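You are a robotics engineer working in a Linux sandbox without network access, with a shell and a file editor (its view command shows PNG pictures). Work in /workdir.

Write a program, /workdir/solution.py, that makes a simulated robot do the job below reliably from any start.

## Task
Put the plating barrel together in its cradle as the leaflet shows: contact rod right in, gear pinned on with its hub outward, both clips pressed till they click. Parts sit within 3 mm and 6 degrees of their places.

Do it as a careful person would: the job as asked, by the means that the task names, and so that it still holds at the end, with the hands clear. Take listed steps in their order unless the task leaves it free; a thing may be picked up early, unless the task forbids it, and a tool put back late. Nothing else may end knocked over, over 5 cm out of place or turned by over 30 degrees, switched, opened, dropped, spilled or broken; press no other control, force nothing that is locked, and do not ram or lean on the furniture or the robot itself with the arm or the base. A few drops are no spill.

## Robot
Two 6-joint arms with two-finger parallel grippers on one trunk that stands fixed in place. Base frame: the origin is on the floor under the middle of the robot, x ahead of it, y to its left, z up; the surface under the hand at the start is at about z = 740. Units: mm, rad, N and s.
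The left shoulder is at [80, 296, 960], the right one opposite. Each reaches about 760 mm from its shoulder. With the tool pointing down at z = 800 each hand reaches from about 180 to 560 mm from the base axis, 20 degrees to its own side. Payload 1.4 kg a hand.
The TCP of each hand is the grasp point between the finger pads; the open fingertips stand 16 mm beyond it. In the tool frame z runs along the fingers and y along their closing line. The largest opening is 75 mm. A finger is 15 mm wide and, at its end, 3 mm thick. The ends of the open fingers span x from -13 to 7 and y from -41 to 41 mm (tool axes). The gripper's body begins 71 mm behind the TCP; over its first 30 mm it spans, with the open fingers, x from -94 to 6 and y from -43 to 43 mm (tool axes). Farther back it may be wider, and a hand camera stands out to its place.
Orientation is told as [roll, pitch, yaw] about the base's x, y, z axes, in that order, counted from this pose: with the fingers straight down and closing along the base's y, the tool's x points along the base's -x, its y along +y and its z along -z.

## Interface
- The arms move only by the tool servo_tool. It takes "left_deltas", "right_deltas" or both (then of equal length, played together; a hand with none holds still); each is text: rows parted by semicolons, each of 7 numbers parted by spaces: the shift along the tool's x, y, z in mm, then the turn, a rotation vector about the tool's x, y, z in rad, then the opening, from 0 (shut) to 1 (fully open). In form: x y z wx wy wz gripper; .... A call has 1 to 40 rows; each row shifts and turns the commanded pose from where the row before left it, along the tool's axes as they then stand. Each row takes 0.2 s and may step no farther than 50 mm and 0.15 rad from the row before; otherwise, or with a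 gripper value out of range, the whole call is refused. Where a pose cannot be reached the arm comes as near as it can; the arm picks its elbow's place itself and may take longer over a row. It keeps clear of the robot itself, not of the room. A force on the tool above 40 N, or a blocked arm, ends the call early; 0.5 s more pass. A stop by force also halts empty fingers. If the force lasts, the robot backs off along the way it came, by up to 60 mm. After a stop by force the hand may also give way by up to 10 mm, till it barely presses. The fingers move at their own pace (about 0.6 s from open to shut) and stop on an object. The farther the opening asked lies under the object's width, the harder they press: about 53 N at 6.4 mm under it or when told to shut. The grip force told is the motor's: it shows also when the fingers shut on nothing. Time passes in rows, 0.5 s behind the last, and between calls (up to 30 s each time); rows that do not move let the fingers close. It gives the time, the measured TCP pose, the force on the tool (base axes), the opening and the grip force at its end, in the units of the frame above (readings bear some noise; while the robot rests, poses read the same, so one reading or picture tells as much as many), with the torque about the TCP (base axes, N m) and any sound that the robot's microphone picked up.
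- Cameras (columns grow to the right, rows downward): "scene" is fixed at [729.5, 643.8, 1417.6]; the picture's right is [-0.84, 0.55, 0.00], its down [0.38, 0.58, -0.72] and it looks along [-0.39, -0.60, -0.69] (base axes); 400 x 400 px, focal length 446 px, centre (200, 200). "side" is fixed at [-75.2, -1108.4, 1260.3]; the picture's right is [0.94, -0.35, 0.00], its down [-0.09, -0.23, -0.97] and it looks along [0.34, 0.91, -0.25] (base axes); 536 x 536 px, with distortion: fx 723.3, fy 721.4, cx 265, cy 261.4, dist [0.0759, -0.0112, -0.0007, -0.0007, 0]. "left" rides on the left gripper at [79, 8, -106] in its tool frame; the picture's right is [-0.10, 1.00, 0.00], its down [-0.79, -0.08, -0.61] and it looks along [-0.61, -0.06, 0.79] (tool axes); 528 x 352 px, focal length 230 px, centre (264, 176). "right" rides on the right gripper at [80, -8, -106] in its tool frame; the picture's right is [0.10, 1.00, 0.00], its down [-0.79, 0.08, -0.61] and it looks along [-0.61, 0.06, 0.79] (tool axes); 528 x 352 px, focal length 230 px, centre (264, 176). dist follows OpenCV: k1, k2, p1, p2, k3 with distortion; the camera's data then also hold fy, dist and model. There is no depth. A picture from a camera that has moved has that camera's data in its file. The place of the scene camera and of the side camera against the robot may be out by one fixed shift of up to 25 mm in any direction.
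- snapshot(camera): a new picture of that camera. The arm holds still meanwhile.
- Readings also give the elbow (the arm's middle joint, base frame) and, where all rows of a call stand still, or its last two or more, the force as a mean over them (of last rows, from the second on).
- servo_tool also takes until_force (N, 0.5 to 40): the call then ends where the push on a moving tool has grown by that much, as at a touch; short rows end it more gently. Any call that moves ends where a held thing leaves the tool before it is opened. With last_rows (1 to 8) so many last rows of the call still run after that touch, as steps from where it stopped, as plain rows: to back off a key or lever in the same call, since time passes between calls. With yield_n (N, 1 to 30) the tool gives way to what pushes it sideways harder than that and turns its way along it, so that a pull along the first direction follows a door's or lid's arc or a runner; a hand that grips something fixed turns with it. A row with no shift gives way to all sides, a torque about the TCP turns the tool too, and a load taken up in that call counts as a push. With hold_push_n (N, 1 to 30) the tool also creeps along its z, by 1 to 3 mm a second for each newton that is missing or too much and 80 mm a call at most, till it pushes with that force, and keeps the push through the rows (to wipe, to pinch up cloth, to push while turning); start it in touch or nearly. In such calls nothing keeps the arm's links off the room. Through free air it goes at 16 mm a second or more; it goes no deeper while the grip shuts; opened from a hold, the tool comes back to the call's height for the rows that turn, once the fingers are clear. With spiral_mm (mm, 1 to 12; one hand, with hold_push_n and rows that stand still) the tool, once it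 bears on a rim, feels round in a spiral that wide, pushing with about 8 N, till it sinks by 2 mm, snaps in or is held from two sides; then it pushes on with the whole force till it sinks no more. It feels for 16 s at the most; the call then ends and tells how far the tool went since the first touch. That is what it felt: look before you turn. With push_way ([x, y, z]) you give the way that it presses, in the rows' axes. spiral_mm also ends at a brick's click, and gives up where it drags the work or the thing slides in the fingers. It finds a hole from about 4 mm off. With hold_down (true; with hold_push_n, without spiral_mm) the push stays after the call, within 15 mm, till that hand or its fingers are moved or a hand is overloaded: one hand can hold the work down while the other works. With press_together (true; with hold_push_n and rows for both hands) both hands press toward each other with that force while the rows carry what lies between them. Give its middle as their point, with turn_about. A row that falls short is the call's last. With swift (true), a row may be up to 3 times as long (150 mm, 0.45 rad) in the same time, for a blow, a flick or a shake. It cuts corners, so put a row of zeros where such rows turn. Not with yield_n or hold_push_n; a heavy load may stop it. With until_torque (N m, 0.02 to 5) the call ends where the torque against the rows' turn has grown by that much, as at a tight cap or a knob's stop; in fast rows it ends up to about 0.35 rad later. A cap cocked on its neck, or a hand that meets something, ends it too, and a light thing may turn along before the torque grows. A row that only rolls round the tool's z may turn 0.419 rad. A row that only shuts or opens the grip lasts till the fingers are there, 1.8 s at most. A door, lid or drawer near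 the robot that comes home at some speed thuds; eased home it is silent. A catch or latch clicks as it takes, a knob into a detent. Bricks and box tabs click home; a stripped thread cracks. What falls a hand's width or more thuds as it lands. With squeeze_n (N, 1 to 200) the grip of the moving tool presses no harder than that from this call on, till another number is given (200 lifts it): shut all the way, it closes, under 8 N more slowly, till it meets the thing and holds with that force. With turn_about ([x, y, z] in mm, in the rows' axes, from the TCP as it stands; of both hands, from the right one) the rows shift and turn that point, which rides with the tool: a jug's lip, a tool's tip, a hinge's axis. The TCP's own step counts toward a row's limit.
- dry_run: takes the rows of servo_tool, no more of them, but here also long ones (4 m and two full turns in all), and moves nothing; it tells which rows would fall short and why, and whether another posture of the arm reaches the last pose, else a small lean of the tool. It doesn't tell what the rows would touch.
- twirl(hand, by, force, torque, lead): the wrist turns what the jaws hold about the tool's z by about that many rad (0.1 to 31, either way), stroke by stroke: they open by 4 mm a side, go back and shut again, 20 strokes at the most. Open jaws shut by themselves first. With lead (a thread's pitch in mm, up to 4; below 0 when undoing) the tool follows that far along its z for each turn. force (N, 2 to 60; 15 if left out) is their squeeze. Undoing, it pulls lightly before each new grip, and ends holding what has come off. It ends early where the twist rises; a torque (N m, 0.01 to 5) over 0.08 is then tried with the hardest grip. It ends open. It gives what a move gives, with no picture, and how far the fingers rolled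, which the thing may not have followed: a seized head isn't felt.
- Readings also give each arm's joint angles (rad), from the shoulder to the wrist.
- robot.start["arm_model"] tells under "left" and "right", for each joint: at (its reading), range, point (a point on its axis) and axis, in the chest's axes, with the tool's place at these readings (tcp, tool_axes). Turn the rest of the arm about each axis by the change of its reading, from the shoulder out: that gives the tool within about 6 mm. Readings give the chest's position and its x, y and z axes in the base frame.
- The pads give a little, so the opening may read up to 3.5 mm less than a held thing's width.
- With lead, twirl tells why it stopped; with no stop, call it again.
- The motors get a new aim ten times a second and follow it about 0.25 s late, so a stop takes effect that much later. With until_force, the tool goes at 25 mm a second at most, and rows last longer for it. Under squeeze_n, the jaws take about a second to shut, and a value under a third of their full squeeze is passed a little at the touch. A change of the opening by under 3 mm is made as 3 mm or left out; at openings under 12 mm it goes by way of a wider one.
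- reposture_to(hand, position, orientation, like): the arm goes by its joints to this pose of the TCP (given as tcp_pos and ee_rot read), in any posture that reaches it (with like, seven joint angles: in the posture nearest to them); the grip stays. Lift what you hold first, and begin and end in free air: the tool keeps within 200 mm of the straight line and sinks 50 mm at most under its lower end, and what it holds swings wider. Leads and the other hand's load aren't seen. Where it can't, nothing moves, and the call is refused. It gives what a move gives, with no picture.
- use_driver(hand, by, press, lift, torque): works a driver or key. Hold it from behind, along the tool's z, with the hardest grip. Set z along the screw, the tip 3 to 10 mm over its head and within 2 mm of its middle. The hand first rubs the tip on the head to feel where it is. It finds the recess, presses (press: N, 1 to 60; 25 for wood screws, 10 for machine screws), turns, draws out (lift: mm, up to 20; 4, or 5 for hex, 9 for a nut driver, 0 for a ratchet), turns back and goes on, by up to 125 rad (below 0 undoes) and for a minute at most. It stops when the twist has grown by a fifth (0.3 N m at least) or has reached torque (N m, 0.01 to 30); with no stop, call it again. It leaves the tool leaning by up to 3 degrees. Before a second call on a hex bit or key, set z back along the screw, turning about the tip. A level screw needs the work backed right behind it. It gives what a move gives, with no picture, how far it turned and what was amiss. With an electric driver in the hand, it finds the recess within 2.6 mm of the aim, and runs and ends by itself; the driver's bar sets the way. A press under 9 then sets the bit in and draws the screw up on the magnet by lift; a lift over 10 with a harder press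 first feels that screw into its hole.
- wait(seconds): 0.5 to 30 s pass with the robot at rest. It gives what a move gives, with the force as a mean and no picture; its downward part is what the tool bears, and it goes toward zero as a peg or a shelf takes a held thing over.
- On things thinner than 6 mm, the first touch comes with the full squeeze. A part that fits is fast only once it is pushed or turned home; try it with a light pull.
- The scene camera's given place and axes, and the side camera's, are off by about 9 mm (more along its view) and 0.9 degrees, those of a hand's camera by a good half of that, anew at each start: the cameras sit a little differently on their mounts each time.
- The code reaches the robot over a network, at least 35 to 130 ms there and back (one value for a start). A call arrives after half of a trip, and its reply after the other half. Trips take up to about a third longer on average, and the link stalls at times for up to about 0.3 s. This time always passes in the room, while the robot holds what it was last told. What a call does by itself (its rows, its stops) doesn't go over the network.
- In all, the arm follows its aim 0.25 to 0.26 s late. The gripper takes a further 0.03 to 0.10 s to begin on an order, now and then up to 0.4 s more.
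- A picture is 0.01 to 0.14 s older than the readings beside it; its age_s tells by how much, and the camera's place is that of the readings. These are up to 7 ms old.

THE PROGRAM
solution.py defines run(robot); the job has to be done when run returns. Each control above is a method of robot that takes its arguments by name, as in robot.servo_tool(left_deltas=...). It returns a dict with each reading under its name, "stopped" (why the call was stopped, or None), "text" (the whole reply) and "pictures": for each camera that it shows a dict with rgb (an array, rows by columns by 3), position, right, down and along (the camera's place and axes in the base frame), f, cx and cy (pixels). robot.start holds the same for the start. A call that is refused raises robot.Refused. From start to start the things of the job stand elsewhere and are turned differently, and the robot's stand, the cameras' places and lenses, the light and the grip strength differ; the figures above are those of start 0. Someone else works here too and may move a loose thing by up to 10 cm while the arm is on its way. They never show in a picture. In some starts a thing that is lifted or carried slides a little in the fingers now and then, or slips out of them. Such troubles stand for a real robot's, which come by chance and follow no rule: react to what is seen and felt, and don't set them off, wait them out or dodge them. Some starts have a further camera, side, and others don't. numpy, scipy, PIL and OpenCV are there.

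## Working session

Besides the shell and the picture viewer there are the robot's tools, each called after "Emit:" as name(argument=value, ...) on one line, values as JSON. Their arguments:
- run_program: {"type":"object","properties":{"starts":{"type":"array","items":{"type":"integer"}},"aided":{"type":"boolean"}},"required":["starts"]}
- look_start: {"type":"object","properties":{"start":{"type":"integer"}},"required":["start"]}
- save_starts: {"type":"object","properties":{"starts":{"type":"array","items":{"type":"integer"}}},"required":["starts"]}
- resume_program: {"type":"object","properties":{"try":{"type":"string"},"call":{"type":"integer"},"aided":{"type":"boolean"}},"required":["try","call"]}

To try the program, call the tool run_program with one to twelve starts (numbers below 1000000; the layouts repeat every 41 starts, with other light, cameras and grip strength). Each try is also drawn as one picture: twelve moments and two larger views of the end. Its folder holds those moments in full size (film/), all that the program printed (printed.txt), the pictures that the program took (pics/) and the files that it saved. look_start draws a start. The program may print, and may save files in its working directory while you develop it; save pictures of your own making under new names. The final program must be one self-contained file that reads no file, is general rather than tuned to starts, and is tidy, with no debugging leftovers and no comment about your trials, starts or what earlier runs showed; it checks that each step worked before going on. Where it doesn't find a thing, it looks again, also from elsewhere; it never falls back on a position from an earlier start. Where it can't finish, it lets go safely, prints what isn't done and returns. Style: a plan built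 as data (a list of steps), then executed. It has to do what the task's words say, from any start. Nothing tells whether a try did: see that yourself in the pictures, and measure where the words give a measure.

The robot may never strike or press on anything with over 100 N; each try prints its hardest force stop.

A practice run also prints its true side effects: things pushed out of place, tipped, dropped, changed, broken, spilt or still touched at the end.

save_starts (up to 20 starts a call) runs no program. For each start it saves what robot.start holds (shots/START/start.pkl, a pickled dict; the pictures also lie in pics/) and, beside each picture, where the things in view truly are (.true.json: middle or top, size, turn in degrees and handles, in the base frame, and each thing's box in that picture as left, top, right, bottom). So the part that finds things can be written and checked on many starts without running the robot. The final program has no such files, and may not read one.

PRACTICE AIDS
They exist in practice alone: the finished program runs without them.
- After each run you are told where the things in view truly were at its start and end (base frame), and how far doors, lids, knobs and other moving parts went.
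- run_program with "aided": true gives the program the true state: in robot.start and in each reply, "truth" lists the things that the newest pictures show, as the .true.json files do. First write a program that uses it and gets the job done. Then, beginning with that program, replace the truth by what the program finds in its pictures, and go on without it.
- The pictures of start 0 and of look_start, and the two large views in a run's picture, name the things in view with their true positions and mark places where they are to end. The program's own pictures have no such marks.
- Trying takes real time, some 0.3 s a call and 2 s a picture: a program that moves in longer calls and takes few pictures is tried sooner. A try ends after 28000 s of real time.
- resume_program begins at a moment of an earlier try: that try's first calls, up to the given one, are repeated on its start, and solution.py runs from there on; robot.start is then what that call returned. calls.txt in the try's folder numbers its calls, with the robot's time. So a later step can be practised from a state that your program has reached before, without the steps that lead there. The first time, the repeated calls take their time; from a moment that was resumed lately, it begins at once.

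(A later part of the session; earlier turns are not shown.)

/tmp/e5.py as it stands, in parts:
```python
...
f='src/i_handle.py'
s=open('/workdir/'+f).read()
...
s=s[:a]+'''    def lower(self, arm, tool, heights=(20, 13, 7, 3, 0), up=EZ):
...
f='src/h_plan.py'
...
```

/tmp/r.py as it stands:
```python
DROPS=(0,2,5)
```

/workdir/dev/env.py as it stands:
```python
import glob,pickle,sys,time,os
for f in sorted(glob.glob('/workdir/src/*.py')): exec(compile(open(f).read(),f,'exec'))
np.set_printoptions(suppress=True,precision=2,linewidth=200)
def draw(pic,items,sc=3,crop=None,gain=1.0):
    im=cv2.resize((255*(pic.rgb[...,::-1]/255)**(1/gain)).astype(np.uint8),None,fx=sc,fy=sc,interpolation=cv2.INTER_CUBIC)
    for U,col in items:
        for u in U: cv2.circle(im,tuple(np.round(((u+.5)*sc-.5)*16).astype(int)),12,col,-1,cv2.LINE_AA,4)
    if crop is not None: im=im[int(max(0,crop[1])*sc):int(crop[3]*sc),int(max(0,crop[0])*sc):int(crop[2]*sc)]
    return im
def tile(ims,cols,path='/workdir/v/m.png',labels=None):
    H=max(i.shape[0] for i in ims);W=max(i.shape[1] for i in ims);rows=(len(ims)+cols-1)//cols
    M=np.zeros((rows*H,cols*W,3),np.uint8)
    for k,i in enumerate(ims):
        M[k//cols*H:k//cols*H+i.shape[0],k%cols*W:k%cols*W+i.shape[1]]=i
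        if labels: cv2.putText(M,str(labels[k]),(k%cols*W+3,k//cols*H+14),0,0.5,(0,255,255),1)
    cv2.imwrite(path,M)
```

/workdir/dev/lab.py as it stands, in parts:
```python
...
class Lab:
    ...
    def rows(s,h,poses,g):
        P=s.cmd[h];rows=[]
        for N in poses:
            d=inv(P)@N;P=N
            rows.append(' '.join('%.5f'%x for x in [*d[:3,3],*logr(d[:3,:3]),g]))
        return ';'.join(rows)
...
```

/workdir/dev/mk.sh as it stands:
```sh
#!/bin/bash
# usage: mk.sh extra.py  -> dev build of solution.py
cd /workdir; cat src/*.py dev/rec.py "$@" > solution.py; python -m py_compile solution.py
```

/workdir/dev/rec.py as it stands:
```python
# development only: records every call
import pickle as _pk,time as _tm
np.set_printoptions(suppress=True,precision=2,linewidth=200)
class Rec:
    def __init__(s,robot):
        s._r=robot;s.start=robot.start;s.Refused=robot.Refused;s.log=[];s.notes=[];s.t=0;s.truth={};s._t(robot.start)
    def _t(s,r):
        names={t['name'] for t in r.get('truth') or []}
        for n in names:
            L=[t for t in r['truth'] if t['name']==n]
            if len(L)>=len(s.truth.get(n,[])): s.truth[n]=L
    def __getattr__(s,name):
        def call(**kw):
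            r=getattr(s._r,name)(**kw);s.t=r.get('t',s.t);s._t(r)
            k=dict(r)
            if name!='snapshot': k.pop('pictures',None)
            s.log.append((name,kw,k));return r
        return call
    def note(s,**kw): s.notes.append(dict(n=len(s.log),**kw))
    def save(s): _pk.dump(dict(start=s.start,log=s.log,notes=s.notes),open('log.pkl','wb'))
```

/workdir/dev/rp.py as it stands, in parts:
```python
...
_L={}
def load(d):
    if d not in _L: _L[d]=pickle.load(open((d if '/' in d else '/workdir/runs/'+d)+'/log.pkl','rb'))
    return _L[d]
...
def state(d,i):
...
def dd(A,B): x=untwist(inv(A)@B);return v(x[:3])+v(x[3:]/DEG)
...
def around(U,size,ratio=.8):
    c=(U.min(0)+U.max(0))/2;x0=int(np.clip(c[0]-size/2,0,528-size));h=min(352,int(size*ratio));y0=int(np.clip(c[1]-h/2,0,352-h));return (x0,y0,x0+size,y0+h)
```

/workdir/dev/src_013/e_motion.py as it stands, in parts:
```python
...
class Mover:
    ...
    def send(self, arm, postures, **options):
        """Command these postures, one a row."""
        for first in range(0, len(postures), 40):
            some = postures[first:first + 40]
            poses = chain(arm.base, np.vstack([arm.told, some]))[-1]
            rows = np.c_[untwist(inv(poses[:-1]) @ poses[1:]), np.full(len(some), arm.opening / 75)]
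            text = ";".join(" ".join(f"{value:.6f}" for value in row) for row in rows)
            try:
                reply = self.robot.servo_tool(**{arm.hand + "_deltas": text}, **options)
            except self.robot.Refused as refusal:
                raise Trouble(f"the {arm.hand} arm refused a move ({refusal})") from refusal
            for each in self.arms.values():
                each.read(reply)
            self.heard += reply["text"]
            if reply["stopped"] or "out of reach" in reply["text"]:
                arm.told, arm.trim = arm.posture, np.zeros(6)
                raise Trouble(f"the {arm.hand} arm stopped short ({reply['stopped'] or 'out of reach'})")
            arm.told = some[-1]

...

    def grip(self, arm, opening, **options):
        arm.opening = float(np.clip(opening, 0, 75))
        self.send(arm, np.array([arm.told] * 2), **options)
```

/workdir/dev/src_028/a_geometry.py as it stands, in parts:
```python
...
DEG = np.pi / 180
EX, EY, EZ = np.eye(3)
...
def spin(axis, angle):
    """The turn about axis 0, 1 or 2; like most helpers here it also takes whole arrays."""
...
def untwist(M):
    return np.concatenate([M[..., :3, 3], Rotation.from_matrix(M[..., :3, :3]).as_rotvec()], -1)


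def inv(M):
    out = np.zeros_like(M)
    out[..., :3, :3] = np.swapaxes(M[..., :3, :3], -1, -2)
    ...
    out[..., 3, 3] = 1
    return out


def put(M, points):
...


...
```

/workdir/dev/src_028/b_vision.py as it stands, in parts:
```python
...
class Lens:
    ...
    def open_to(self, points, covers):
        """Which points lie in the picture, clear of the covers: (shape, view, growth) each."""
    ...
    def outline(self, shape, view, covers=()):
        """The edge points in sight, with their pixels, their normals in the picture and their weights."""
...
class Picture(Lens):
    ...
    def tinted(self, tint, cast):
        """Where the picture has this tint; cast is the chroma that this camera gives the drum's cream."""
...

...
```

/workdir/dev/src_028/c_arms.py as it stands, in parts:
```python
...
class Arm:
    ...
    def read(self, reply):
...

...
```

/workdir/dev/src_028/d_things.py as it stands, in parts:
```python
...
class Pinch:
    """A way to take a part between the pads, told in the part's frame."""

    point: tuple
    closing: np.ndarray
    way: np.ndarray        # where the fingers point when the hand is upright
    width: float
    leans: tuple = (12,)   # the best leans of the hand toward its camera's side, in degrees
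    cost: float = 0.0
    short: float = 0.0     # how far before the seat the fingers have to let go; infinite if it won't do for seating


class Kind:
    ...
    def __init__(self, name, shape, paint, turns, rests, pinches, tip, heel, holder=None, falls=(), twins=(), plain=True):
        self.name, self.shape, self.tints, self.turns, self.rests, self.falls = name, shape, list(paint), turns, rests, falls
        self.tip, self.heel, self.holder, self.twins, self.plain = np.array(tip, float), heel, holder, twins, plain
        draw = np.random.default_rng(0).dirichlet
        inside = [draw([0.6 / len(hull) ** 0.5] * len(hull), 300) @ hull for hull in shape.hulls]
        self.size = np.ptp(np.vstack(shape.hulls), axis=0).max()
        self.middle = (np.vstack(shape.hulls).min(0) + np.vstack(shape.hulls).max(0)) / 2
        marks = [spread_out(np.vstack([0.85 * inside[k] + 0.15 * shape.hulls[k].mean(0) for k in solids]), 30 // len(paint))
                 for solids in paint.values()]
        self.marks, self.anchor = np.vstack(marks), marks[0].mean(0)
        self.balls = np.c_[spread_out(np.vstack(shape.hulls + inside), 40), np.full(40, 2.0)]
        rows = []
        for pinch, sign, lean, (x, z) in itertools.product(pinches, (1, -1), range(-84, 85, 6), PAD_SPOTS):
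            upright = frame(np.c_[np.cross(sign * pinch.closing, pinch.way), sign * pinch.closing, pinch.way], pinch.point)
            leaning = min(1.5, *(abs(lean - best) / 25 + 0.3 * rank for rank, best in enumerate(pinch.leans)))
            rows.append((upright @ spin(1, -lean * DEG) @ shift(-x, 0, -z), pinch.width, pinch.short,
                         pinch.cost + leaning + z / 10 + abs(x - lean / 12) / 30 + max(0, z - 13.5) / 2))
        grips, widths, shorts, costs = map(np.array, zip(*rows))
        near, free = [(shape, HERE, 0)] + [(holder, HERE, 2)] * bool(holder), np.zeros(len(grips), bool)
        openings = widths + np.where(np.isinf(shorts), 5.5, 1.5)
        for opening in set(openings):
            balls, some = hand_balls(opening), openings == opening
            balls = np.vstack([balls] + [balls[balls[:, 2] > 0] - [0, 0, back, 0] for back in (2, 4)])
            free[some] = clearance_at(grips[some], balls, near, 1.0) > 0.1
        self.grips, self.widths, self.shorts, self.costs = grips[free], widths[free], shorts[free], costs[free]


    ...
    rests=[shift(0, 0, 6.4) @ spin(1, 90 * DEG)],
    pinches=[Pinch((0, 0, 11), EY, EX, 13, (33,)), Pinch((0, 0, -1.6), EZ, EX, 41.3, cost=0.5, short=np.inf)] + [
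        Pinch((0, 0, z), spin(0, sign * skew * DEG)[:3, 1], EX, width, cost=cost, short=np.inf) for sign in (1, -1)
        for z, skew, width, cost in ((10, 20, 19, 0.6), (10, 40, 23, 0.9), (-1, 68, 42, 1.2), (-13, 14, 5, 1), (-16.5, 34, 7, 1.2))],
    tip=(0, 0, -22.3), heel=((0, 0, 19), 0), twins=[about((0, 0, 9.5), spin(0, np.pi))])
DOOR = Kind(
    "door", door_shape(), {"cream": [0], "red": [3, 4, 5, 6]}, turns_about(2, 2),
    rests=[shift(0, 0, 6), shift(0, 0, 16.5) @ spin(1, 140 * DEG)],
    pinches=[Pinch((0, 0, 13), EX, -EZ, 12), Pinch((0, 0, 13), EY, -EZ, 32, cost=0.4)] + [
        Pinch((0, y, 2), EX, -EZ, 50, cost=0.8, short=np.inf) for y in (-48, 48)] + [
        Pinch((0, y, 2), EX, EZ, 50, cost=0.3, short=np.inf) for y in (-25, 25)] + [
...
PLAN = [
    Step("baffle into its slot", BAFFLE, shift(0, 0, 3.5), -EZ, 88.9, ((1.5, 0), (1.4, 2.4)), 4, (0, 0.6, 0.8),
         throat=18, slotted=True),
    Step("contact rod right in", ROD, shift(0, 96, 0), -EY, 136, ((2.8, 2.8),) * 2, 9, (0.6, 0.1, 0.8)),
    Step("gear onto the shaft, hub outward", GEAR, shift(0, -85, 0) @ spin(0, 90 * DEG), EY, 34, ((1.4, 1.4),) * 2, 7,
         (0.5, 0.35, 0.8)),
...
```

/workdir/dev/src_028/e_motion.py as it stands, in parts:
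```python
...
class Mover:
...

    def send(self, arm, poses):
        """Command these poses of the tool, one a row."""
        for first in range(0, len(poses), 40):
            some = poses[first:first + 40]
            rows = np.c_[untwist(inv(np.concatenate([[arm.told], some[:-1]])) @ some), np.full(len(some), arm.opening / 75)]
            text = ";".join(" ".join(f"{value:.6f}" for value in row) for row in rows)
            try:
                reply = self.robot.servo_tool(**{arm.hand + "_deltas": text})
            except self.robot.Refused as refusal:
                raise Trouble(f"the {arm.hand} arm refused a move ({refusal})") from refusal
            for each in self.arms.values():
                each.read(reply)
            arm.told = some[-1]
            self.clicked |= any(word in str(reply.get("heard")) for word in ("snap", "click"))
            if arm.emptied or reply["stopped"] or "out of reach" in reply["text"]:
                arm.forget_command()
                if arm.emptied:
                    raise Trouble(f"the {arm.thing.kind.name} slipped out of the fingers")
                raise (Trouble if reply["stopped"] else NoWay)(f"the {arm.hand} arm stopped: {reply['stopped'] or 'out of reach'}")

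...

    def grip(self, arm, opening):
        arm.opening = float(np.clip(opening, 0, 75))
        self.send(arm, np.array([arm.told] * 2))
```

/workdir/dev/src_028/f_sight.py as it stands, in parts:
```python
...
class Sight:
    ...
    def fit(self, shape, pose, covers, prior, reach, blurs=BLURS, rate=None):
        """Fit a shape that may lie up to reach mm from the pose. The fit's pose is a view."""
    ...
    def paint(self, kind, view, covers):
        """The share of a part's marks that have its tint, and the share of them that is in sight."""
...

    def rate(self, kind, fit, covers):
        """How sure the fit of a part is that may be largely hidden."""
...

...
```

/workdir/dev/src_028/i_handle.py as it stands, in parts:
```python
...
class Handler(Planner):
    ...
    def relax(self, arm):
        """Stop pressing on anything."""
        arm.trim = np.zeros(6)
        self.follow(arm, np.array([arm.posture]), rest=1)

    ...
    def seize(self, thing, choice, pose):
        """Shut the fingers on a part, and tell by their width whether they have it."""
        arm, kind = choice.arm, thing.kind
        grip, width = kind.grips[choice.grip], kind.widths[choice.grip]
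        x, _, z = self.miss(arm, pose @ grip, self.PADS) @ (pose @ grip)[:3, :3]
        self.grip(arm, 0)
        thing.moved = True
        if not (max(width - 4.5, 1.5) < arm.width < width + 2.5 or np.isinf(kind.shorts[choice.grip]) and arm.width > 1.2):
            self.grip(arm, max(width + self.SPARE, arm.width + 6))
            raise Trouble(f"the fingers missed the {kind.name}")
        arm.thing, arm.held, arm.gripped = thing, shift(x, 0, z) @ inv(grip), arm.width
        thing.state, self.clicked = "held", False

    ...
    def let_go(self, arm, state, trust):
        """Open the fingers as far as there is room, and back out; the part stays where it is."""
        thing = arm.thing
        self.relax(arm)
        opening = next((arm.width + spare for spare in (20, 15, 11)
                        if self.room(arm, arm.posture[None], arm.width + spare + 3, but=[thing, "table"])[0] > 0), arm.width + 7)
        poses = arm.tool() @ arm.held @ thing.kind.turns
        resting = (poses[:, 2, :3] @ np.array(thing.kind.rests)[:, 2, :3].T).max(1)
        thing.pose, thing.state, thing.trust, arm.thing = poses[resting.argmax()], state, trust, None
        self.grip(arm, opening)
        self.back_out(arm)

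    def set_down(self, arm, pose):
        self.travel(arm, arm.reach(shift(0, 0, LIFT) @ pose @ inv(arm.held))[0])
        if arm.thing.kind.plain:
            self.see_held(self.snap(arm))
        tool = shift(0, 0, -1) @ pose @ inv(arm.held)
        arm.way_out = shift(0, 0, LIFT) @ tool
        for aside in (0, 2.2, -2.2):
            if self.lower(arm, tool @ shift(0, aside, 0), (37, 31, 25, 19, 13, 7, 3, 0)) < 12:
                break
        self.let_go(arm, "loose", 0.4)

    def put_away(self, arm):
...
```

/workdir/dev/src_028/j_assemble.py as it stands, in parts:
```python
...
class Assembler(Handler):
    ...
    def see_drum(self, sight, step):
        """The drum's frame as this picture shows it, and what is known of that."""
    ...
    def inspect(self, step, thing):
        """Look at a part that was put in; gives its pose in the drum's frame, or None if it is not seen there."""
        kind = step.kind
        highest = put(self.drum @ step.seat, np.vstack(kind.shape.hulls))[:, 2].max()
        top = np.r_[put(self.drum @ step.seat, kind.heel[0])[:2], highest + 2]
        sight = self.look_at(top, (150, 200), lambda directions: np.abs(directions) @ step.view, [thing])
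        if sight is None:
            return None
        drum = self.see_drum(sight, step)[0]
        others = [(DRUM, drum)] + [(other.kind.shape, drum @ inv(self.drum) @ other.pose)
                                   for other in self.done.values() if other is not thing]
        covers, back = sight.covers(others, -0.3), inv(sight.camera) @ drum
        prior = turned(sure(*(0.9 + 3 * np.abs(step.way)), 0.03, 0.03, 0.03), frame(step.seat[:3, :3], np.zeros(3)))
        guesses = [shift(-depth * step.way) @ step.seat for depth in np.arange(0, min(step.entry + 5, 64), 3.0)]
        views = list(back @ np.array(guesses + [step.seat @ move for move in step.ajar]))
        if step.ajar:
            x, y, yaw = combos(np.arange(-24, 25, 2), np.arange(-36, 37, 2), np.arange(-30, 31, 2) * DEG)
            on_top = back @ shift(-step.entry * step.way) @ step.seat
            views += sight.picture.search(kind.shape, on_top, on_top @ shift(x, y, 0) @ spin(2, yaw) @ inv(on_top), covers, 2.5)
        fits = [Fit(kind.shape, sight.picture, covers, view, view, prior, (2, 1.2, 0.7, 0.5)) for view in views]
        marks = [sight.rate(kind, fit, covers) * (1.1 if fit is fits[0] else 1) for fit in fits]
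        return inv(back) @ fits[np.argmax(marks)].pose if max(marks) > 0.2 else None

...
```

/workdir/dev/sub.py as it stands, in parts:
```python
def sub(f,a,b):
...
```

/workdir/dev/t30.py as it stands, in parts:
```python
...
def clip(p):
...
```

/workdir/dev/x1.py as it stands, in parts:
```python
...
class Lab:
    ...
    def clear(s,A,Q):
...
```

```bash
cd /workdir; export OMP_NUM_THREADS=1; cat > dev/t74.py <<'E'
exec(open('/workdir/dev/rp.py').read())
step=PLAN[4]
_Fit=Fit
class Fit(_Fit):
    all=[]
    def __init__(s,shape,p,covers,*a): super().__init__(shape,p,covers,*a);s.covers=covers;s.shape=shape;Fit.all.append(s)
ims=[]
for d,i,off,tilt,yaw in pickle.load(open('/tmp/doors.pkl','rb'))[eval(sys.argv[1])]:
    A,g=state(d,i);A.look_at=lambda *a:g;t=A.things[4];A.done.pop(step,None);Fit.all.clear()
    D=A.see_drum(g,step)[0];p=A.inspect(step,t);back=inv(g.camera)@D
    F=[f for f in Fit.all if f.shape is DOOR.shape];m=np.array([g.rate(DOOR,f,f.covers) for f in F])
    print(d[14:],i,off,'chosen',dd(step.seat,p) if p is not None else None,'m0 %.2f'%m[0],'|',*['%d %.2f %s'%(k,m[k],dd(step.seat,inv(back)@F[k].pose)) for k in np.argsort(-m)[:int(sys.argv[2])]],flush=True)
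    if len(sys.argv)>3:
        for k in (0,m.argmax()): U=g.picture.outline(DOOR.shape,F[k].pose,F[k].covers)[1];ims.append(draw(g.picture,[(U,(0,255,0))],3,around(U,280,.55)))
    _L.clear()
if ims: tile(ims,2)
E
python dev/t74.py 'slice(0,None)' 1 | cut -c1-170
```

```text
020_start20 482 [1. 0. 0.] chosen [0.1 0.1 -0.3][0.4 0.4 -0.4] m0 0.51 | 0 0.51 [0.1 0.1 -0.3][0.4 0.4 -0.4]
020_start22 409 [0. 1. 0.] chosen [0.1 -0.2 -0.6][0.8 -2.8 0.8] m0 0.36 | 0 0.36 [0.1 -0.2 -0.6][0.8 -2.8 0.8]
020_start25 290 [0. 0. 0.] chosen [0.5 0.3 -0.9][0.4 -0.2 0.3] m0 0.34 | 0 0.34 [0.5 0.3 -0.9][0.4 -0.2 0.3]
020_start28 334 [-1.  0.  0.] chosen [-0.2 -0.0 -0.4][0.2 0.5 -0.1] m0 0.36 | 0 0.36 [-0.2 -0.0 -0.4][0.2 0.5 -0.1]
023_start41 368 [1. 0. 0.] chosen [-0.4 0.5 0.8][0.3 -0.3 -0.1] m0 0.39 | 1 0.40 [0.2 0.4 1.5][0.3 -0.7 -0.2]
023_start45 328 [0. 0. 0.] chosen [0.1 0.7 -0.2][0.0 0.6 0.0] m0 0.45 | 0 0.45 [0.1 0.7 -0.2][0.0 0.6 0.0]
023_start52 328 [1. 1. 0.] chosen [0.2 0.1 -0.2][0.2 -0.8 0.3] m0 0.47 | 0 0.47 [0.2 0.1 -0.2][0.2 -0.8 0.3]
023_start54 331 [0. 0. 0.] chosen [0.2 -0.1 0.3][0.4 0.9 -0.1] m0 0.41 | 0 0.41 [0.2 -0.1 0.3][0.4 0.9 -0.1]
023_start56 294 [0. 0. 0.] chosen [0.0 0.2 -0.3][0.0 -0.5 0.0] m0 0.52 | 0 0.52 [0.0 0.2 -0.3][0.0 -0.5 0.0]
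023_start57 286 [0. 0. 0.] chosen [-0.4 0.9 -0.0][0.5 -0.3 0.4] m0 0.46 | 0 0.46 [-0.4 0.9 -0.0][0.5 -0.3 0.4]
023_start59 269 [0. 0. 0.] chosen [0.0 -0.4 -0.0][0.6 -0.5 0.7] m0 0.43 | 0 0.43 [0.0 -0.4 -0.0][0.6 -0.5 0.7]
023_start61 385 [0. 0. 0.] chosen [0.3 -0.1 -0.4][0.4 -0.4 0.6] m0 0.32 | 0 0.32 [0.3 -0.1 -0.4][0.4 -0.4 0.6]
024_start62 742 [ 1. -1.  0.] chosen [0.2 -0.7 -0.9][0.5 0.1 0.4] m0 0.42 | 0 0.42 [0.2 -0.7 -0.9][0.5 0.1 0.4]
024_start64 611 [ 0. -1.  0.] chosen [0.4 -1.1 0.3][0.2 -0.7 -0.2] m0 0.42 | 0 0.42 [0.4 -1.1 0.3][0.2 -0.7 -0.2]
024_start65 1019 [1. 1. 0.] chosen [-0.3 0.8 0.3][0.1 -0.7 -0.0] m0 0.52 | 1 0.53 [-0.2 0.7 1.0][0.0 1.2 0.0]
024_start68 555 [0. 0. 0.] chosen [0.3 -0.6 -0.9][0.0 -0.7 -0.3] m0 0.45 | 0 0.45 [0.3 -0.6 -0.9][0.0 -0.7 -0.3]
024_start71 769 [1. 1. 0.] chosen [0.3 1.0 0.2][0.3 0.4 0.2] m0 0.51 | 0 0.51 [0.3 1.0 0.2][0.3 0.4 0.2]
024_start72 424 [1. 1. 0.] chosen [0.0 0.5 -0.2][0.3 -2.1 0.1] m0 0.27 | 0 0.27 [0.0 0.5 -0.2][0.3 -2.1 0.1]
024_start73 440 [ 0. -1.  0.] chosen [-0.4 -0.3 0.4][0.3 -1.2 0.3] m0 0.41 | 1 0.42 [0.2 0.2 0.9][-0.1 1.1 0.1]
026_start37 422 [-1. -1.  0.] chosen [-0.2 0.5 -0.1][-0.7 -0.6 -0.6] m0 0.26 | 0 0.26 [-0.2 0.5 -0.1][-0.7 -0.6 -0.6]
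026_start39 390 [1. 1. 0.] chosen [-0.1 1.0 0.2][0.4 -0.4 0.3] m0 0.46 | 0 0.46 [-0.1 1.0 0.2][0.4 -0.4 0.3]
026_start44 330 [-1.  1.  0.] chosen [0.7 -0.2 -1.7][0.0 -0.4 -0.0] m0 0.31 | 0 0.31 [0.7 -0.2 -1.7][0.0 -0.4 -0.0]
026_start51 403 [ 0. -1.  0.] chosen [0.1 -0.7 -0.4][-0.5 -0.4 -0.6] m0 0.37 | 0 0.37 [0.1 -0.7 -0.4][-0.5 -0.4 -0.6]
026_start73 344 [0. 1. 0.] chosen [-0.0 0.7 0.3][0.4 -0.4 0.9] m0 0.38 | 0 0.38 [-0.0 0.7 0.3][0.4 -0.4 0.9]
027_start110 362 [ 1. -1.  0.] chosen [0.2 0.4 1.1][-0.2 1.0 -0.1] m0 0.43 | 1 0.46 [0.3 0.5 2.2][0.2 -1.7 0.3]
027_start133 360 [ 1. -1.  0.] chosen [0.5 -1.2 2.6][-0.6 -0.2 -1.4] m0 0.23 | 1 0.28 [0.5 -1.2 2.6][-0.6 -0.2 -1.4]
027_start133 374 [ 1. -1.  0.] chosen [-0.0 -0.8 -0.2][0.4 -0.9 0.1] m0 0.32 | 0 0.32 [-0.0 -0.8 -0.2][0.4 -0.9 0.1]
027_start143 574 [ 0. -1.  0.] chosen [-0.4 -1.7 1.2][-0.3 0.2 -1.1] m0 0.36 | 0 0.36 [-0.4 -1.7 1.2][-0.3 0.2 -1.1]
027_start50 330 [1. 1. 0.] chosen [0.1 0.5 -0.7][0.5 -0.0 0.4] m0 0.46 | 0 0.46 [0.1 0.5 -0.7][0.5 -0.0 0.4]
027_start66 349 [0. 0. 0.] chosen [0.5 0.2 -0.4][0.2 -0.4 -0.4] m0 0.25 | 0 0.25 [0.5 0.2 -0.4][0.2 -0.4 -0.4]
027_start69 349 [ 0. -1.  0.] chosen [-0.0 -0.8 -0.5][0.4 0.5 0.4] m0 0.38 | 0 0.38 [-0.0 -0.8 -0.5][0.4 0.5 0.4]
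027_start92 330 [0. 0. 0.] chosen [-0.1 -0.5 -0.6][0.4 -0.5 -0.1] m0 0.56 | 0 0.56 [-0.1 -0.5 -0.6][0.4 -0.5 -0.1]
028_start107 332 [ 1. -1.  0.] chosen [0.1 -0.8 -0.4][0.1 -0.6 -0.1] m0 0.41 | 0 0.41 [0.1 -0.8 -0.4][0.1 -0.6 -0.1]
028_start151 354 [1. 0. 0.] chosen [-0.1 -0.1 0.0][0.8 -0.5 0.4] m0 0.36 | 0 0.36 [-0.1 -0.1 0.0][0.8 -0.5 0.4]
028_start184 384 [1. 1. 0.] chosen [0.5 0.9 -0.4][-0.4 -0.6 -0.4] m0 0.37 | 0 0.37 [0.5 0.9 -0.4][-0.4 -0.6 -0.4]
028_start192 350 [1. 1. 0.] chosen [0.1 0.6 0.0][0.2 1.3 -0.0] m0 0.40 | 0 0.40 [0.1 0.6 0.0][0.2 1.3 -0.0]
028_start215 377 [ 1. -1.  0.] chosen [-0.3 -0.5 -0.1][-0.1 -0.4 -0.2] m0 0.50 | 0 0.50 [-0.3 -0.5 -0.1][-0.1 -0.4 -0.2]
028_start225 323 [1. 1. 0.] chosen [-0.1 0.6 0.1][0.1 -1.0 0.1] m0 0.47 | 0 0.47 [-0.1 0.6 0.1][0.1 -1.0 0.1]
028_start266 347 [1. 0. 3.] chosen [3.6 -0.1 0.7][-1.1 -5.7 -1.7] m0 0.22 | 6 0.28 [3.6 -0.1 0.7][-1.1 -5.7 -1.7]
028_start266 396 [ 1. -3.  3.] chosen [-0.5 -1.2 0.5][0.4 -1.0 0.3] m0 0.31 | 14 0.33 [-4.0 -1.5 5.5][-1.9 -2.1 0.6]
```

```bash
cd /workdir; export OMP_NUM_THREADS=1; python dev/t74.py 'slice(39,None)' 20 x | sed 's/\] \([0-9]\)/]\n\1/g'
```

```text
028_start266 396 [ 1. -3.  3.] chosen [-0.5 -1.2 0.5][0.4 -1.0 0.3] m0 0.31 | 14 0.33 [-4.0 -1.5 5.5][-1.9 -2.1 0.6]
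0 0.31 [-0.5 -1.2 0.5][0.4 -1.0 0.3]
2 0.29 [-0.5 -1.5 4.8][-2.4 0.2 -0.0]
9 0.25 [0.6 -3.6 3.4][-2.0 0.2 0.5]
16 0.24 [-5.8 17.1 6.0][-0.9 -1.0 1.5]
15 0.20 [-4.0 -5.0 5.5][-0.3 -1.5 2.1]
12 0.19 [-3.1 -3.7 5.6][0.1 -0.2 0.7]
11 0.18 [-3.5 -1.2 3.3][-0.2 6.0 0.4]
3 0.15 [0.1 0.6 9.9][-0.2 -0.4 0.1]
6 0.14 [3.1 -1.3 3.2][-1.0 -10.6 0.0]
8 0.14 [3.7 -3.6 7.1][1.4 -2.1 1.3]
1 0.08 [0.2 -0.9 2.0][-0.1 0.4 0.4]
13 0.08 [-3.6 3.5 6.0][-0.1 0.4 0.4]
4 0.07 [-0.2 3.9 2.0][2.4 -0.5 0.2]
5 0.07 [-0.1 6.8 1.8][3.2 -0.3 0.6]
7 0.06 [3.6 3.7 7.2][0.3 -1.3 0.6]
10 0.06 [0.3 -6.9 3.7][-2.5 -1.0 1.0]
```

View /workdir/v/m.png

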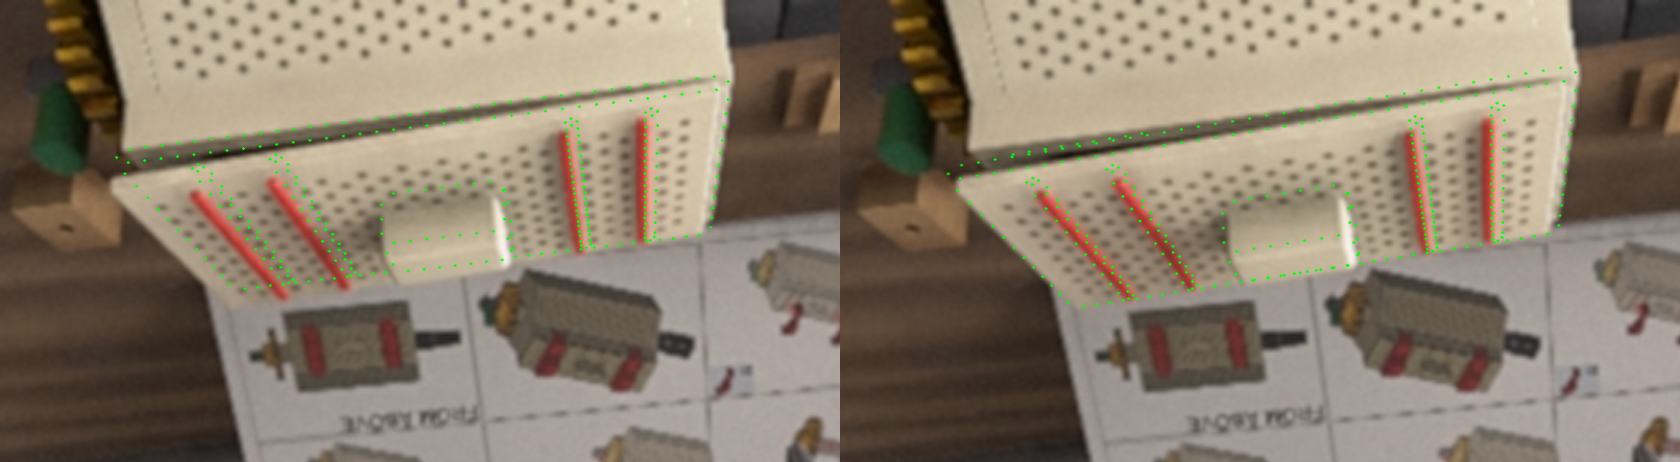

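```bash
cd /workdir; export OMP_NUM_THREADS=1; cat > dev/t75.py <<'E'
exec(open('/workdir/dev/rp.py').read())
step=PLAN[4]
_Fit=Fit
class Fit(_Fit):
    all=[]
    def __init__(s,shape,p,covers,*a): super().__init__(shape,p,covers,*a);s.covers=covers;s.shape=shape;Fit.all.append(s)
out=[]
for d,i,off,tilt,yaw in pickle.load(open('/tmp/doors.pkl','rb')):
    A,g=state(d,i);A.look_at=lambda *a:g;t=A.things[4];A.done.pop(step,None);Fit.all.clear()
    D=A.see_drum(g,step)[0];p=A.inspect(step,t);back=inv(g.camera)@D
    F=[f for f in Fit.all if f.shape is DOOR.shape];rows=[]
    for f in F:
        m=put(f.pose,DOOR.marks);seen=g.picture.open_to(m,f.covers);tin=g.tinted(DOOR,m)
        sh=[(seen&tin)[s].sum()/max(1,seen[s].sum()) for s in (slice(0,15),slice(15,30))]
        rows.append((g.rate(DOOR,f,f.covers),g.paint(DOOR,f.pose,f.covers)[0],*sh,*untwist(inv(step.seat)@inv(back)@f.pose)))
    out.append((d[14:],i,np.array(rows)));r=np.array(rows);k=1+np.argmax(r[1:,0]*r[1:,1]*(np.abs(r[1:,4:7]).max(1)>2.2))
    print(d[14:],i,r[0,:4],'|',k,r[k,:7],flush=True);_L.clear()
pickle.dump(out,open('/tmp/doorfits.pkl','wb'))
E
python dev/t75.py
```

```text
020_start20 482 [0.51 0.8  0.73 0.87] | 11 [ 0.29  0.57  0.73  0.4  -3.44 -0.48  3.73]
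020_start22 409 [0.36 0.63 0.73 0.53] | 13 [ 0.35  0.57  0.6   0.53 -2.8   5.05  5.68]
020_start25 290 [0.34 0.79 0.79 0.8 ] | 15 [ 0.29  0.53  0.8   0.27 -8.02 -0.73  4.73]
020_start28 334 [0.36 0.83 0.73 0.93] | 11 [ 0.2   0.67  0.73  0.6  -3.34 -0.01  2.81]
023_start41 368 [0.39 0.73 0.67 0.8 ] | 11 [ 0.3   0.67  0.67  0.67 -3.56  0.46  2.59]
023_start45 328 [0.45 0.76 0.64 0.87] | 6 [0.23 0.66 0.71 0.6  3.5  0.72 2.66]
023_start52 328 [0.47 0.79 0.71 0.87] | 11 [ 0.41  0.72  0.71  0.73 -3.74 -0.13  1.33]
023_start54 331 [0.41 0.71 0.71 0.71] | 14 [ 0.28  0.61  0.71  0.5  -5.94  0.55  5.14]
023_start56 294 [0.52 0.7  0.67 0.73] | 6 [0.31 0.67 0.73 0.6  3.49 0.37 1.75]
023_start57 286 [0.46 0.77 0.67 0.87] | 11 [ 0.29  0.6   0.73  0.47 -3.19  0.08  3.82]
023_start59 269 [0.43 0.85 0.77 0.92] | 11 [ 0.29  0.76  0.75  0.77 -3.39  0.14  2.68]
023_start61 385 [0.32 0.8  0.73 0.87] | 11 [ 0.25  0.73  0.73  0.73 -3.45 -0.05  2.12]
024_start62 742 [0.42 0.72 0.71 0.73] | 15 [ 0.25  0.6   0.73  0.47 -7.67 -0.    5.14]
024_start64 611 [0.42 0.8  0.73 0.87] | 11 [ 0.35  0.63  0.73  0.53 -3.1  -0.3   4.86]
024_start65 1019 [0.52 0.67 0.67 0.67] | 11 [ 0.41  0.67  0.67  0.67 -3.6   0.61  2.62]
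024_start68 555 [0.45 0.77 0.73 0.8 ] | 11 [ 0.28  0.67  0.73  0.6  -3.29 -0.61  2.74]
024_start71 769 [0.51 0.8  0.73 0.87] | 12 [ 0.25  0.53  0.93  0.13 -3.69 -3.53  5.19]
024_start72 424 [0.27 0.62 0.67 0.57] | 12 [ 0.24  0.45  0.8   0.07 -3.34 -3.97  5.29]
024_start73 440 [0.41 0.72 0.62 0.83] | 13 [ 0.33  0.54  0.58  0.5  -3.21  4.29  4.63]
026_start37 422 [0.26 0.62 0.71 0.53] | 11 [ 0.26  0.55  0.71  0.4  -3.44  0.66  2.31]
026_start39 390 [0.46 0.83 0.73 0.93] | 11 [ 0.32  0.73  0.73  0.73 -3.45  0.87  2.29]
026_start44 330 [0.31 0.71 0.69 0.73] | 13 [ 0.27  0.54  0.57  0.5  -3.5   3.92  3.96]
026_start51 403 [0.37 0.7  0.67 0.73] | 11 [ 0.31  0.63  0.67  0.6  -3.62 -0.23  1.77]
026_start73 344 [0.38 0.75 0.71 0.79] | 11 [ 0.25  0.79  0.71  0.86 -3.06  0.98  2.93]
027_start110 362 [0.43 0.66 0.64 0.67] | 11 [ 0.29  0.69  0.64  0.73 -3.17  0.53  2.84]
027_start133 360 [0.23 0.67 0.67 0.67] | 1 [ 0.28  0.67  0.67  0.67  0.46 -1.18  2.58]
027_start133 374 [0.32 0.63 0.67 0.6 ] | 6 [ 0.19  0.6   0.67  0.53  3.58 -0.2   2.63]
027_start143 574 [0.36 0.7  0.73 0.67] | 6 [ 0.21  0.6   0.67  0.53  3.33 -1.17  2.61]
027_start50 330 [0.46 0.72 0.71 0.73] | 11 [ 0.28  0.6   0.67  0.53 -3.53  0.67  2.52]
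027_start66 349 [0.25 0.7  0.73 0.67] | 11 [ 0.19  0.53  0.73  0.33 -3.47  0.48  3.08]
027_start69 349 [0.38 0.83 0.79 0.87] | 11 [ 0.25  0.57  0.6   0.53 -3.22  0.61  4.25]
027_start92 330 [0.56 0.83 0.71 0.93] | 11 [ 0.35  0.66  0.71  0.6  -3.14  0.62  4.51]
028_start107 332 [0.41 0.73 0.67 0.8 ] | 11 [ 0.33  0.67  0.67  0.67 -3.51 -0.8   1.7 ]
028_start151 354 [0.36 0.77 0.73 0.8 ] | 11 [ 0.29  0.7   0.67  0.73 -3.21  0.79  1.96]
028_start184 384 [0.37 0.83 0.67 1.  ] | 4 [ 0.3   0.7   0.6   0.8  -0.51  2.98  2.83]
028_start192 350 [0.4  0.71 0.57 0.86] | 11 [ 0.35  0.63  0.5   0.77 -3.2  -0.04  3.1 ]
028_start215 377 [0.5  0.83 0.73 0.93] | 11 [ 0.27  0.63  0.73  0.53 -3.12  0.13  3.83]
028_start225 323 [0.47 0.8  0.67 0.93] | 6 [0.22 0.67 0.6  0.73 3.35 0.84 1.99]
028_start266 347 [0.22 0.73 0.73 0.73] | 6 [ 0.28  0.67  0.73  0.6   3.65 -0.09  0.73]
028_start266 396 [0.31 0.57 0.87 0.27] | 9 [ 0.25  0.87  0.73  1.    0.6  -3.63  3.39]
```

```bash
cd /workdir; export OMP_NUM_THREADS=1; python - <<'E'
exec(open('/workdir/dev/sub.py').read())
sub('src/i_handle.py','''        """Stop pressing on anything."""
        arm.trim = np.zeros(6)
''','''        """Stop pressing on anything; most of the allowance for lag stays, lest the hand drag the work away."""
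        arm.trim = 0.7 * arm.trim
''')
sub('src/i_handle.py','''        thing = arm.thing
        self.relax(arm)
        opening =''','''        thing = arm.thing
        opening =''')
sub('src/i_handle.py','''                break
        self.let_go(arm, "loose", 0.4)''','''                break
        self.relax(arm)
        self.let_go(arm, "loose", 0.4)''')
sub('src/i_handle.py','''        self.grip(arm, 0)
        thing.moved''','''        self.grip(arm, 0, squeeze_n=kind.squeezes[choice.grip])
        thing.moved''')
sub('src/e_motion.py','''    def send(self, arm, poses):''','''    def send(self, arm, poses, **options):''')
sub('src/e_motion.py','''**{arm.hand + "_deltas": text})''','''**{arm.hand + "_deltas": text}, **options)''')
sub('src/e_motion.py','''    def grip(self, arm, opening):
        arm.opening = float(np.clip(opening, 0, 75))
        self.send(arm, np.array([arm.told] * 2))''','''    def grip(self, arm, opening, **options):
        arm.opening = float(np.clip(opening, 0, 75))
        self.send(arm, np.array([arm.told] * 2), **options)''')
sub('src/d_things.py','''infinite if it won't do for seating
''','''infinite if it won't do for seating
    squeeze: float = 200   # the hardest that the fingers may press
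''')
sub('src/d_things.py','''pinch.width, pinch.short,
''','''pinch.width, pinch.short, pinch.squeeze,
''')
sub('src/d_things.py','''        grips, widths, shorts, costs = map(''','''        grips, widths, shorts, squeezes, costs = map(''')
sub('src/d_things.py','''        self.grips, self.widths, self.shorts, self.costs = grips[free], widths[free], shorts[free], costs[free]''',
'''        self.grips, self.widths, self.shorts, self.squeezes, self.costs = (
            each[free] for each in (grips, widths, shorts, squeezes, costs))''')
sub('src/d_things.py','''    pinches=[Pinch((0, 0, 11), EY, EX, 13, (33,)), Pinch((0, 0, -1.6), EZ, EX, 41.3, cost=0.5, short=np.inf)] + [
        Pinch((0, 0, z), spin(0, sign * skew * DEG)[:3, 1], EX, width, cost=cost, short=np.inf) for sign in (1, -1)
        for z, skew, width, cost in ((10, 20, 19, 0.6), (10, 40, 23, 0.9), (-1, 68, 42, 1.2), (-13, 14, 5, 1), (-16.5, 34, 7, 1.2))],''',
'''    pinches=[Pinch((0, 0, 11), EY, EX, 13, (33,)), Pinch((0, 0, -1.6), EZ, EX, 41.3, cost=0.5, short=np.inf, squeeze=12)] + [
        Pinch((0, 0, z), spin(0, sign * skew * DEG)[:3, 1], EX, width, cost=cost, short=np.inf, squeeze=12)
        for z, skew, width, cost in ((10, 20, 19, 0.6), (10, 40, 23, 0.9), (-1, 68, 42, 2), (-13, 14, 5, 1.6), (-16.5, 34, 7, 2))
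        for sign in (1, -1)],''')
sub('src/j_assemble.py','''        marks = [sight.rate(kind, fit, covers) * (1.1 if fit is fits[0] else 1) for fit in fits]
        return inv(back) @ fits[np.argmax(marks)].pose if max(marks) > 0.2 else None''','''        marks = np.array([sight.rate(kind, fit, covers) * (1.1 if fit is fits[0] else 1) for fit in fits])
        paints = [sight.paint(kind, fit.pose, covers)[0] if step.ajar else 1 for fit in fits]
        return inv(back) @ fits[np.argmax(marks * paints)].pose if marks.max() > 0.2 else None''')
E
grep -n "relax\|let_go" src/*.py; python dev/t74.py 'slice(0,None)' 0 | awk '{print $1,$2,$6,$7,$8,$9,$10,$11,$12}' | grep -E "266|133|start22|start37"; cat dev/x6.py
```

```text
src/i_handle.py:16:    def relax(self, arm):
src/i_handle.py:152:    def let_go(self, arm, state, trust):
src/i_handle.py:172:        self.relax(arm)
src/i_handle.py:173:        self.let_go(arm, "loose", 0.4)
src/i_handle.py:208:                    self.let_go(arm, "placed", 1.0)
src/j_assemble.py:187:        self.relax(course.arm)
src/j_assemble.py:233:                self.let_go(arm, "placed", 1.0)
020_start22 409 chosen [0.1 -0.2 -0.6][0.8 -2.8 0.8] m0
026_start37 422 chosen [-0.2 0.5 -0.1][-0.7 -0.6 -0.6] m0
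027_start133 360 0.] chosen [0.5 -1.2 2.6][-0.6 -0.2 -1.4]
027_start133 374 0.] chosen [-0.0 -0.8 -0.2][0.4 -0.9 0.1]
028_start225 323 chosen [-0.1 0.6 0.1][0.1 -1.0 0.1] m0
028_start266 347 chosen [3.6 -0.1 0.7][-1.1 -5.7 -1.7] m0
028_start266 396 3.] chosen [0.6 -3.6 3.4][-2.0 0.2 0.5]
# development only: opens the fingers once on the way with each part, to try the recovery
_A6=Assembler
class Assembler(_A6):
    def take_up(s,thing,choice):
        super().take_up(thing,choice)
        if s.todrop>0: s.todrop-=1;s.dropping=True
    def send(s,arm,poses):
        if getattr(s,'dropping',False) and arm.thing:
            s.dropping=False;g=np.random.default_rng(int(abs(s.drum[0,3])*1000)+len(s.robot.log))
            k=int(g.uniform(0.02,0.4)*len(poses));some=poses[max(0,k-36):k+3]
            if k>36: super().send(arm,poses[:k-36])
            o=np.zeros(len(some));o[-3:]=min(1,(arm.width+12)/75)
            rows=np.c_[untwist(inv(np.concatenate([[arm.told],some[:-1]]))@some),o]
            r=s.robot.servo_tool(**{arm.hand+'_deltas':';'.join(' '.join('%.6f'%v for v in row) for row in rows)});arm.read(r);arm.told=some[-1]
            P=arm.tool()@arm.held;_log(s,'DROP',arm.thing.kind.name,'at',_v(put(inv(s.drum)@P,arm.thing.kind.middle),0),'up',_v(P[2,:3]),r.get('heard'))
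            s.robot.wait(seconds=1);super().send(arm,np.array([arm.told]*5));arm.forget_command();raise Trouble('still held')
        super().send(arm,poses)
    def locate(s,kind):
        try: t=super().locate(kind)
        finally: _log(s,'  truth',[(x['centre'],x.get('yaw'),x.get('tilt')) for x in s.robot.truth.get(_KN[kind],[])])
        _log(s,'  up',_v(t.pose[2,:3]));return t
    def carry_out(s,step):
        k=PLAN.index(step);s.todrop=int(k in DROPS)
        if k in SKIP: return
        try: super().carry_out(step)
        except Trouble as t: print('GAVE UP',t);_log(s,'GAVE UP')
DROPS=range(7);SKIP=()
```

```bash
cd /workdir; printf "RESUME='/workdir/runs/028_start174/state3.pkl';STOP=4\nPIN.costs[PIN.widths==42]-=0.8\n" > /tmp/r.py; bash dev/mk.sh dev/x4.py /tmp/r.py
```

```text
(no output)
```

Emit:
resume_program(try="028_start174", call=226, aided=true)

```text
start 174: the program ran to its end; ended at 645 s after 75 calls; force stops 0; side effects: none; picture: runs/029_start174/film.png
truly, at the start (base frame, mm): baffle plate middle [425.0, 230.0, 785.0], turned -90.0 degrees; contact rod middle [645.0, 273.0, 755.0], turned 90.0 degrees; drive gear middle [416.0, -45.0, 749.0], turned -67.0 degrees; lock pin middle [639.0, 1.0, 746.0], turned -96.0 degrees; barrel door middle [427.0, 114.0, 753.0], turned -73.0 degrees; door clip middle [521.0, -64.0, 755.0], turned -110.0 degrees; door clip middle [554.0, -217.0, 755.0], turned -25.0 degrees
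truly, at the end (base frame, mm): baffle plate middle [544.0, 100.0, 812.0], turned -91.0 degrees; contact rod middle [544.0, 145.0, 808.0], turned -175.0 degrees; drive gear middle [543.0, 7.0, 808.0], turned 119.0 degrees; lock pin middle [543.0, -10.0, 813.0], turned 131.0 degrees; barrel door middle [427.0, 114.0, 753.0], turned -73.0 degrees; door clip middle [521.0, -64.0, 755.0], turned -110.0 degrees; door clip middle [554.0, -217.0, 755.0], turned -25.0 degrees
stop
Not done: door onto the collar; clip at the gear's end; clip at the rod's end
t 645 cpu 17 MB 245
```

```bash
cd /workdir; cut -c1-220 runs/029_start174/trace.txt; export OMP_NUM_THREADS=1; python - <<'E'
import pickle
L=pickle.load(open('runs/029_start174/log.pkl','rb'))
for i in range(9,18):
    n,kw,r=L['log'][i]
    print(i,n,r.get('t'),r.get('right_tcp_pos'),r.get('right_gripper_width'),r.get('right_gripper_force'),r.get('heard'),r.get('stopped'),[ (t['centre'],t['yaw']) for t in r.get('truth') or [] if 'pin' in t['name']])
E
```

```text
  0    0s STEP 3 pin through the shaft
  2  505s locate pin 0.45 [99 -98 -62] [5.  0.9 0.5]
  2  505s choose right detour merit -1.8 width 42 lean 48 spot cpu 7
  5  521s  pregrasp q 0.39 [-0.0 -4.5 1.8][-0.6 0.1 0.0] [3.6 5.5 0.5]
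 12  528s  lower 0.3 miss [-3.0 -0.2 -0.3] F [-8 -2 2]
 13  530s  grip 0 -> 40.3
 16  537s  held 0.53 tip [-1.0 -0.1 -0.8] turn [-0.2 0.2 0.3] w 40.3 
 26  547s  lower -0.6 miss [-0.0 0.4 0.6] F [-3 -2 3]
 28  549s  grip 60 -> 60.3
 31  557s locate pin 0.49 [-91 -203 -63] [ 2.9 -1.8 -1. ]
 31  557s choose left direct merit 0.9 width 13 lean 42 spot cpu 15
 35  578s  pregrasp q 0.41 [-0.0 3.4 -0.2][0.2 0.1 0.0] [ 0.5 -4.2 -0.9]
 42  586s  lower 0.2 miss [0.0 -0.1 -0.2] F [0 1 2]
 43  587s  grip 0 -> 11.7
 47  600s   move 35:32.0[-0.0 -0.1]F-0 x2 aside [0.0 0.0 0.0] trim [0.2 0.7 2.6]
 48  600s  held 0.42 tip [-0.7 -0.3 -0.5] turn [0.0 -0.1 -0.1] w 11.4 
 48  600s  drum 0.63/298  mouth [-0.6 0.2 1.0] [0.0 -0.0 -0.2]
 48  600s  measured True ERR [1.0 0.2 -1.8]
 51  604s   move 29:25.9[-0.2 -0.7]F-1 x3 aside [0.0 0.0 0.0] trim [-0.3 1.4 5.4]
 52  604s  drum 0.53/274  mouth [-0.8 -0.5 1.8] [0.0 -0.3 -0.3]
 57  609s   move 28:25.7[-0.5 0.2]F-2 x5 aside [0.0 0.0 0.0] trim [0.4 0.4 7.3]
 65  617s  advance True 25:25.0[-0.2 -0.3]F-0 23:24.3[0.4 -0.3]F0 20:22.6[-0.1 -0.5]F2 18:22.2[0.5 -1.0]F2 15:15.7[-0.3 0.9]F-1 7:11.6[0.0 0.9]F1 -0:4.5[0.1 0.7]F1 -3:0.5[-0.6 0.6]F2
 68  620s  push True f4:0.2[-0.4 0.3][-3 6 2] f6:-2.8[-1.8 1.0][-3 6 2]
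 69  621s  grip 26 -> 26.5
 74  639s  drum 0.56/169  mouth [-2.6 2.2 0.3] [0.1 -0.0 -0.3]
 74  639s inspect True q 0.51 [-0.8 0.7 0.3] [0.0 -0.3 0.0] [([-2.0, -110.0, 5.0], 131.0, 0)]
9 servo_tool 526.5 [633.8, 5.6, 776.1] 53.0 0.2 None None [([639.0, 1.0, 746.0], -96.0)]
10 servo_tool 527.5 [634.3, 5.6, 771.4] 53.0 0.1 None None [([639.0, 1.0, 746.0], -96.0)]
11 servo_tool 528.4 [637.6, 5.6, 768.9] 53.0 0.0 None None [([639.0, 1.0, 746.0], -96.0)]
12 servo_tool 530.2 [636.1, 6.6, 768.5] 40.3 11.5 None None [([640.0, 1.0, 747.0], -96.0)]
13 servo_tool 532.2 [637.6, 5.9, 806.2] 40.3 10.8 None None [([641.0, 0.0, 783.0], -96.0)]
14 servo_tool 536.8 [441.1, -96.2, 814.7] 40.3 10.7 None None [([449.0, -104.0, 793.0], -139.0)]
15 snapshot None None None None None None [([449.0, -104.0, 793.0], -139.0)]
16 servo_tool 538.1 [440.7, -96.1, 808.2] 40.3 11.5 None None [([449.0, -104.0, 786.0], -139.0)]
17 servo_tool 539.1 [441.5, -95.0, 805.3] 40.3 11.1 None None [([450.0, -103.0, 783.0], -139.0)]
```

```bash
cd /workdir; bash dev/mk.sh dev/x4.py; cp -r src dev/src_030; df -h . | tail -1
```

```text
/dev/vda        252G  8.2G   73G  11% /
```

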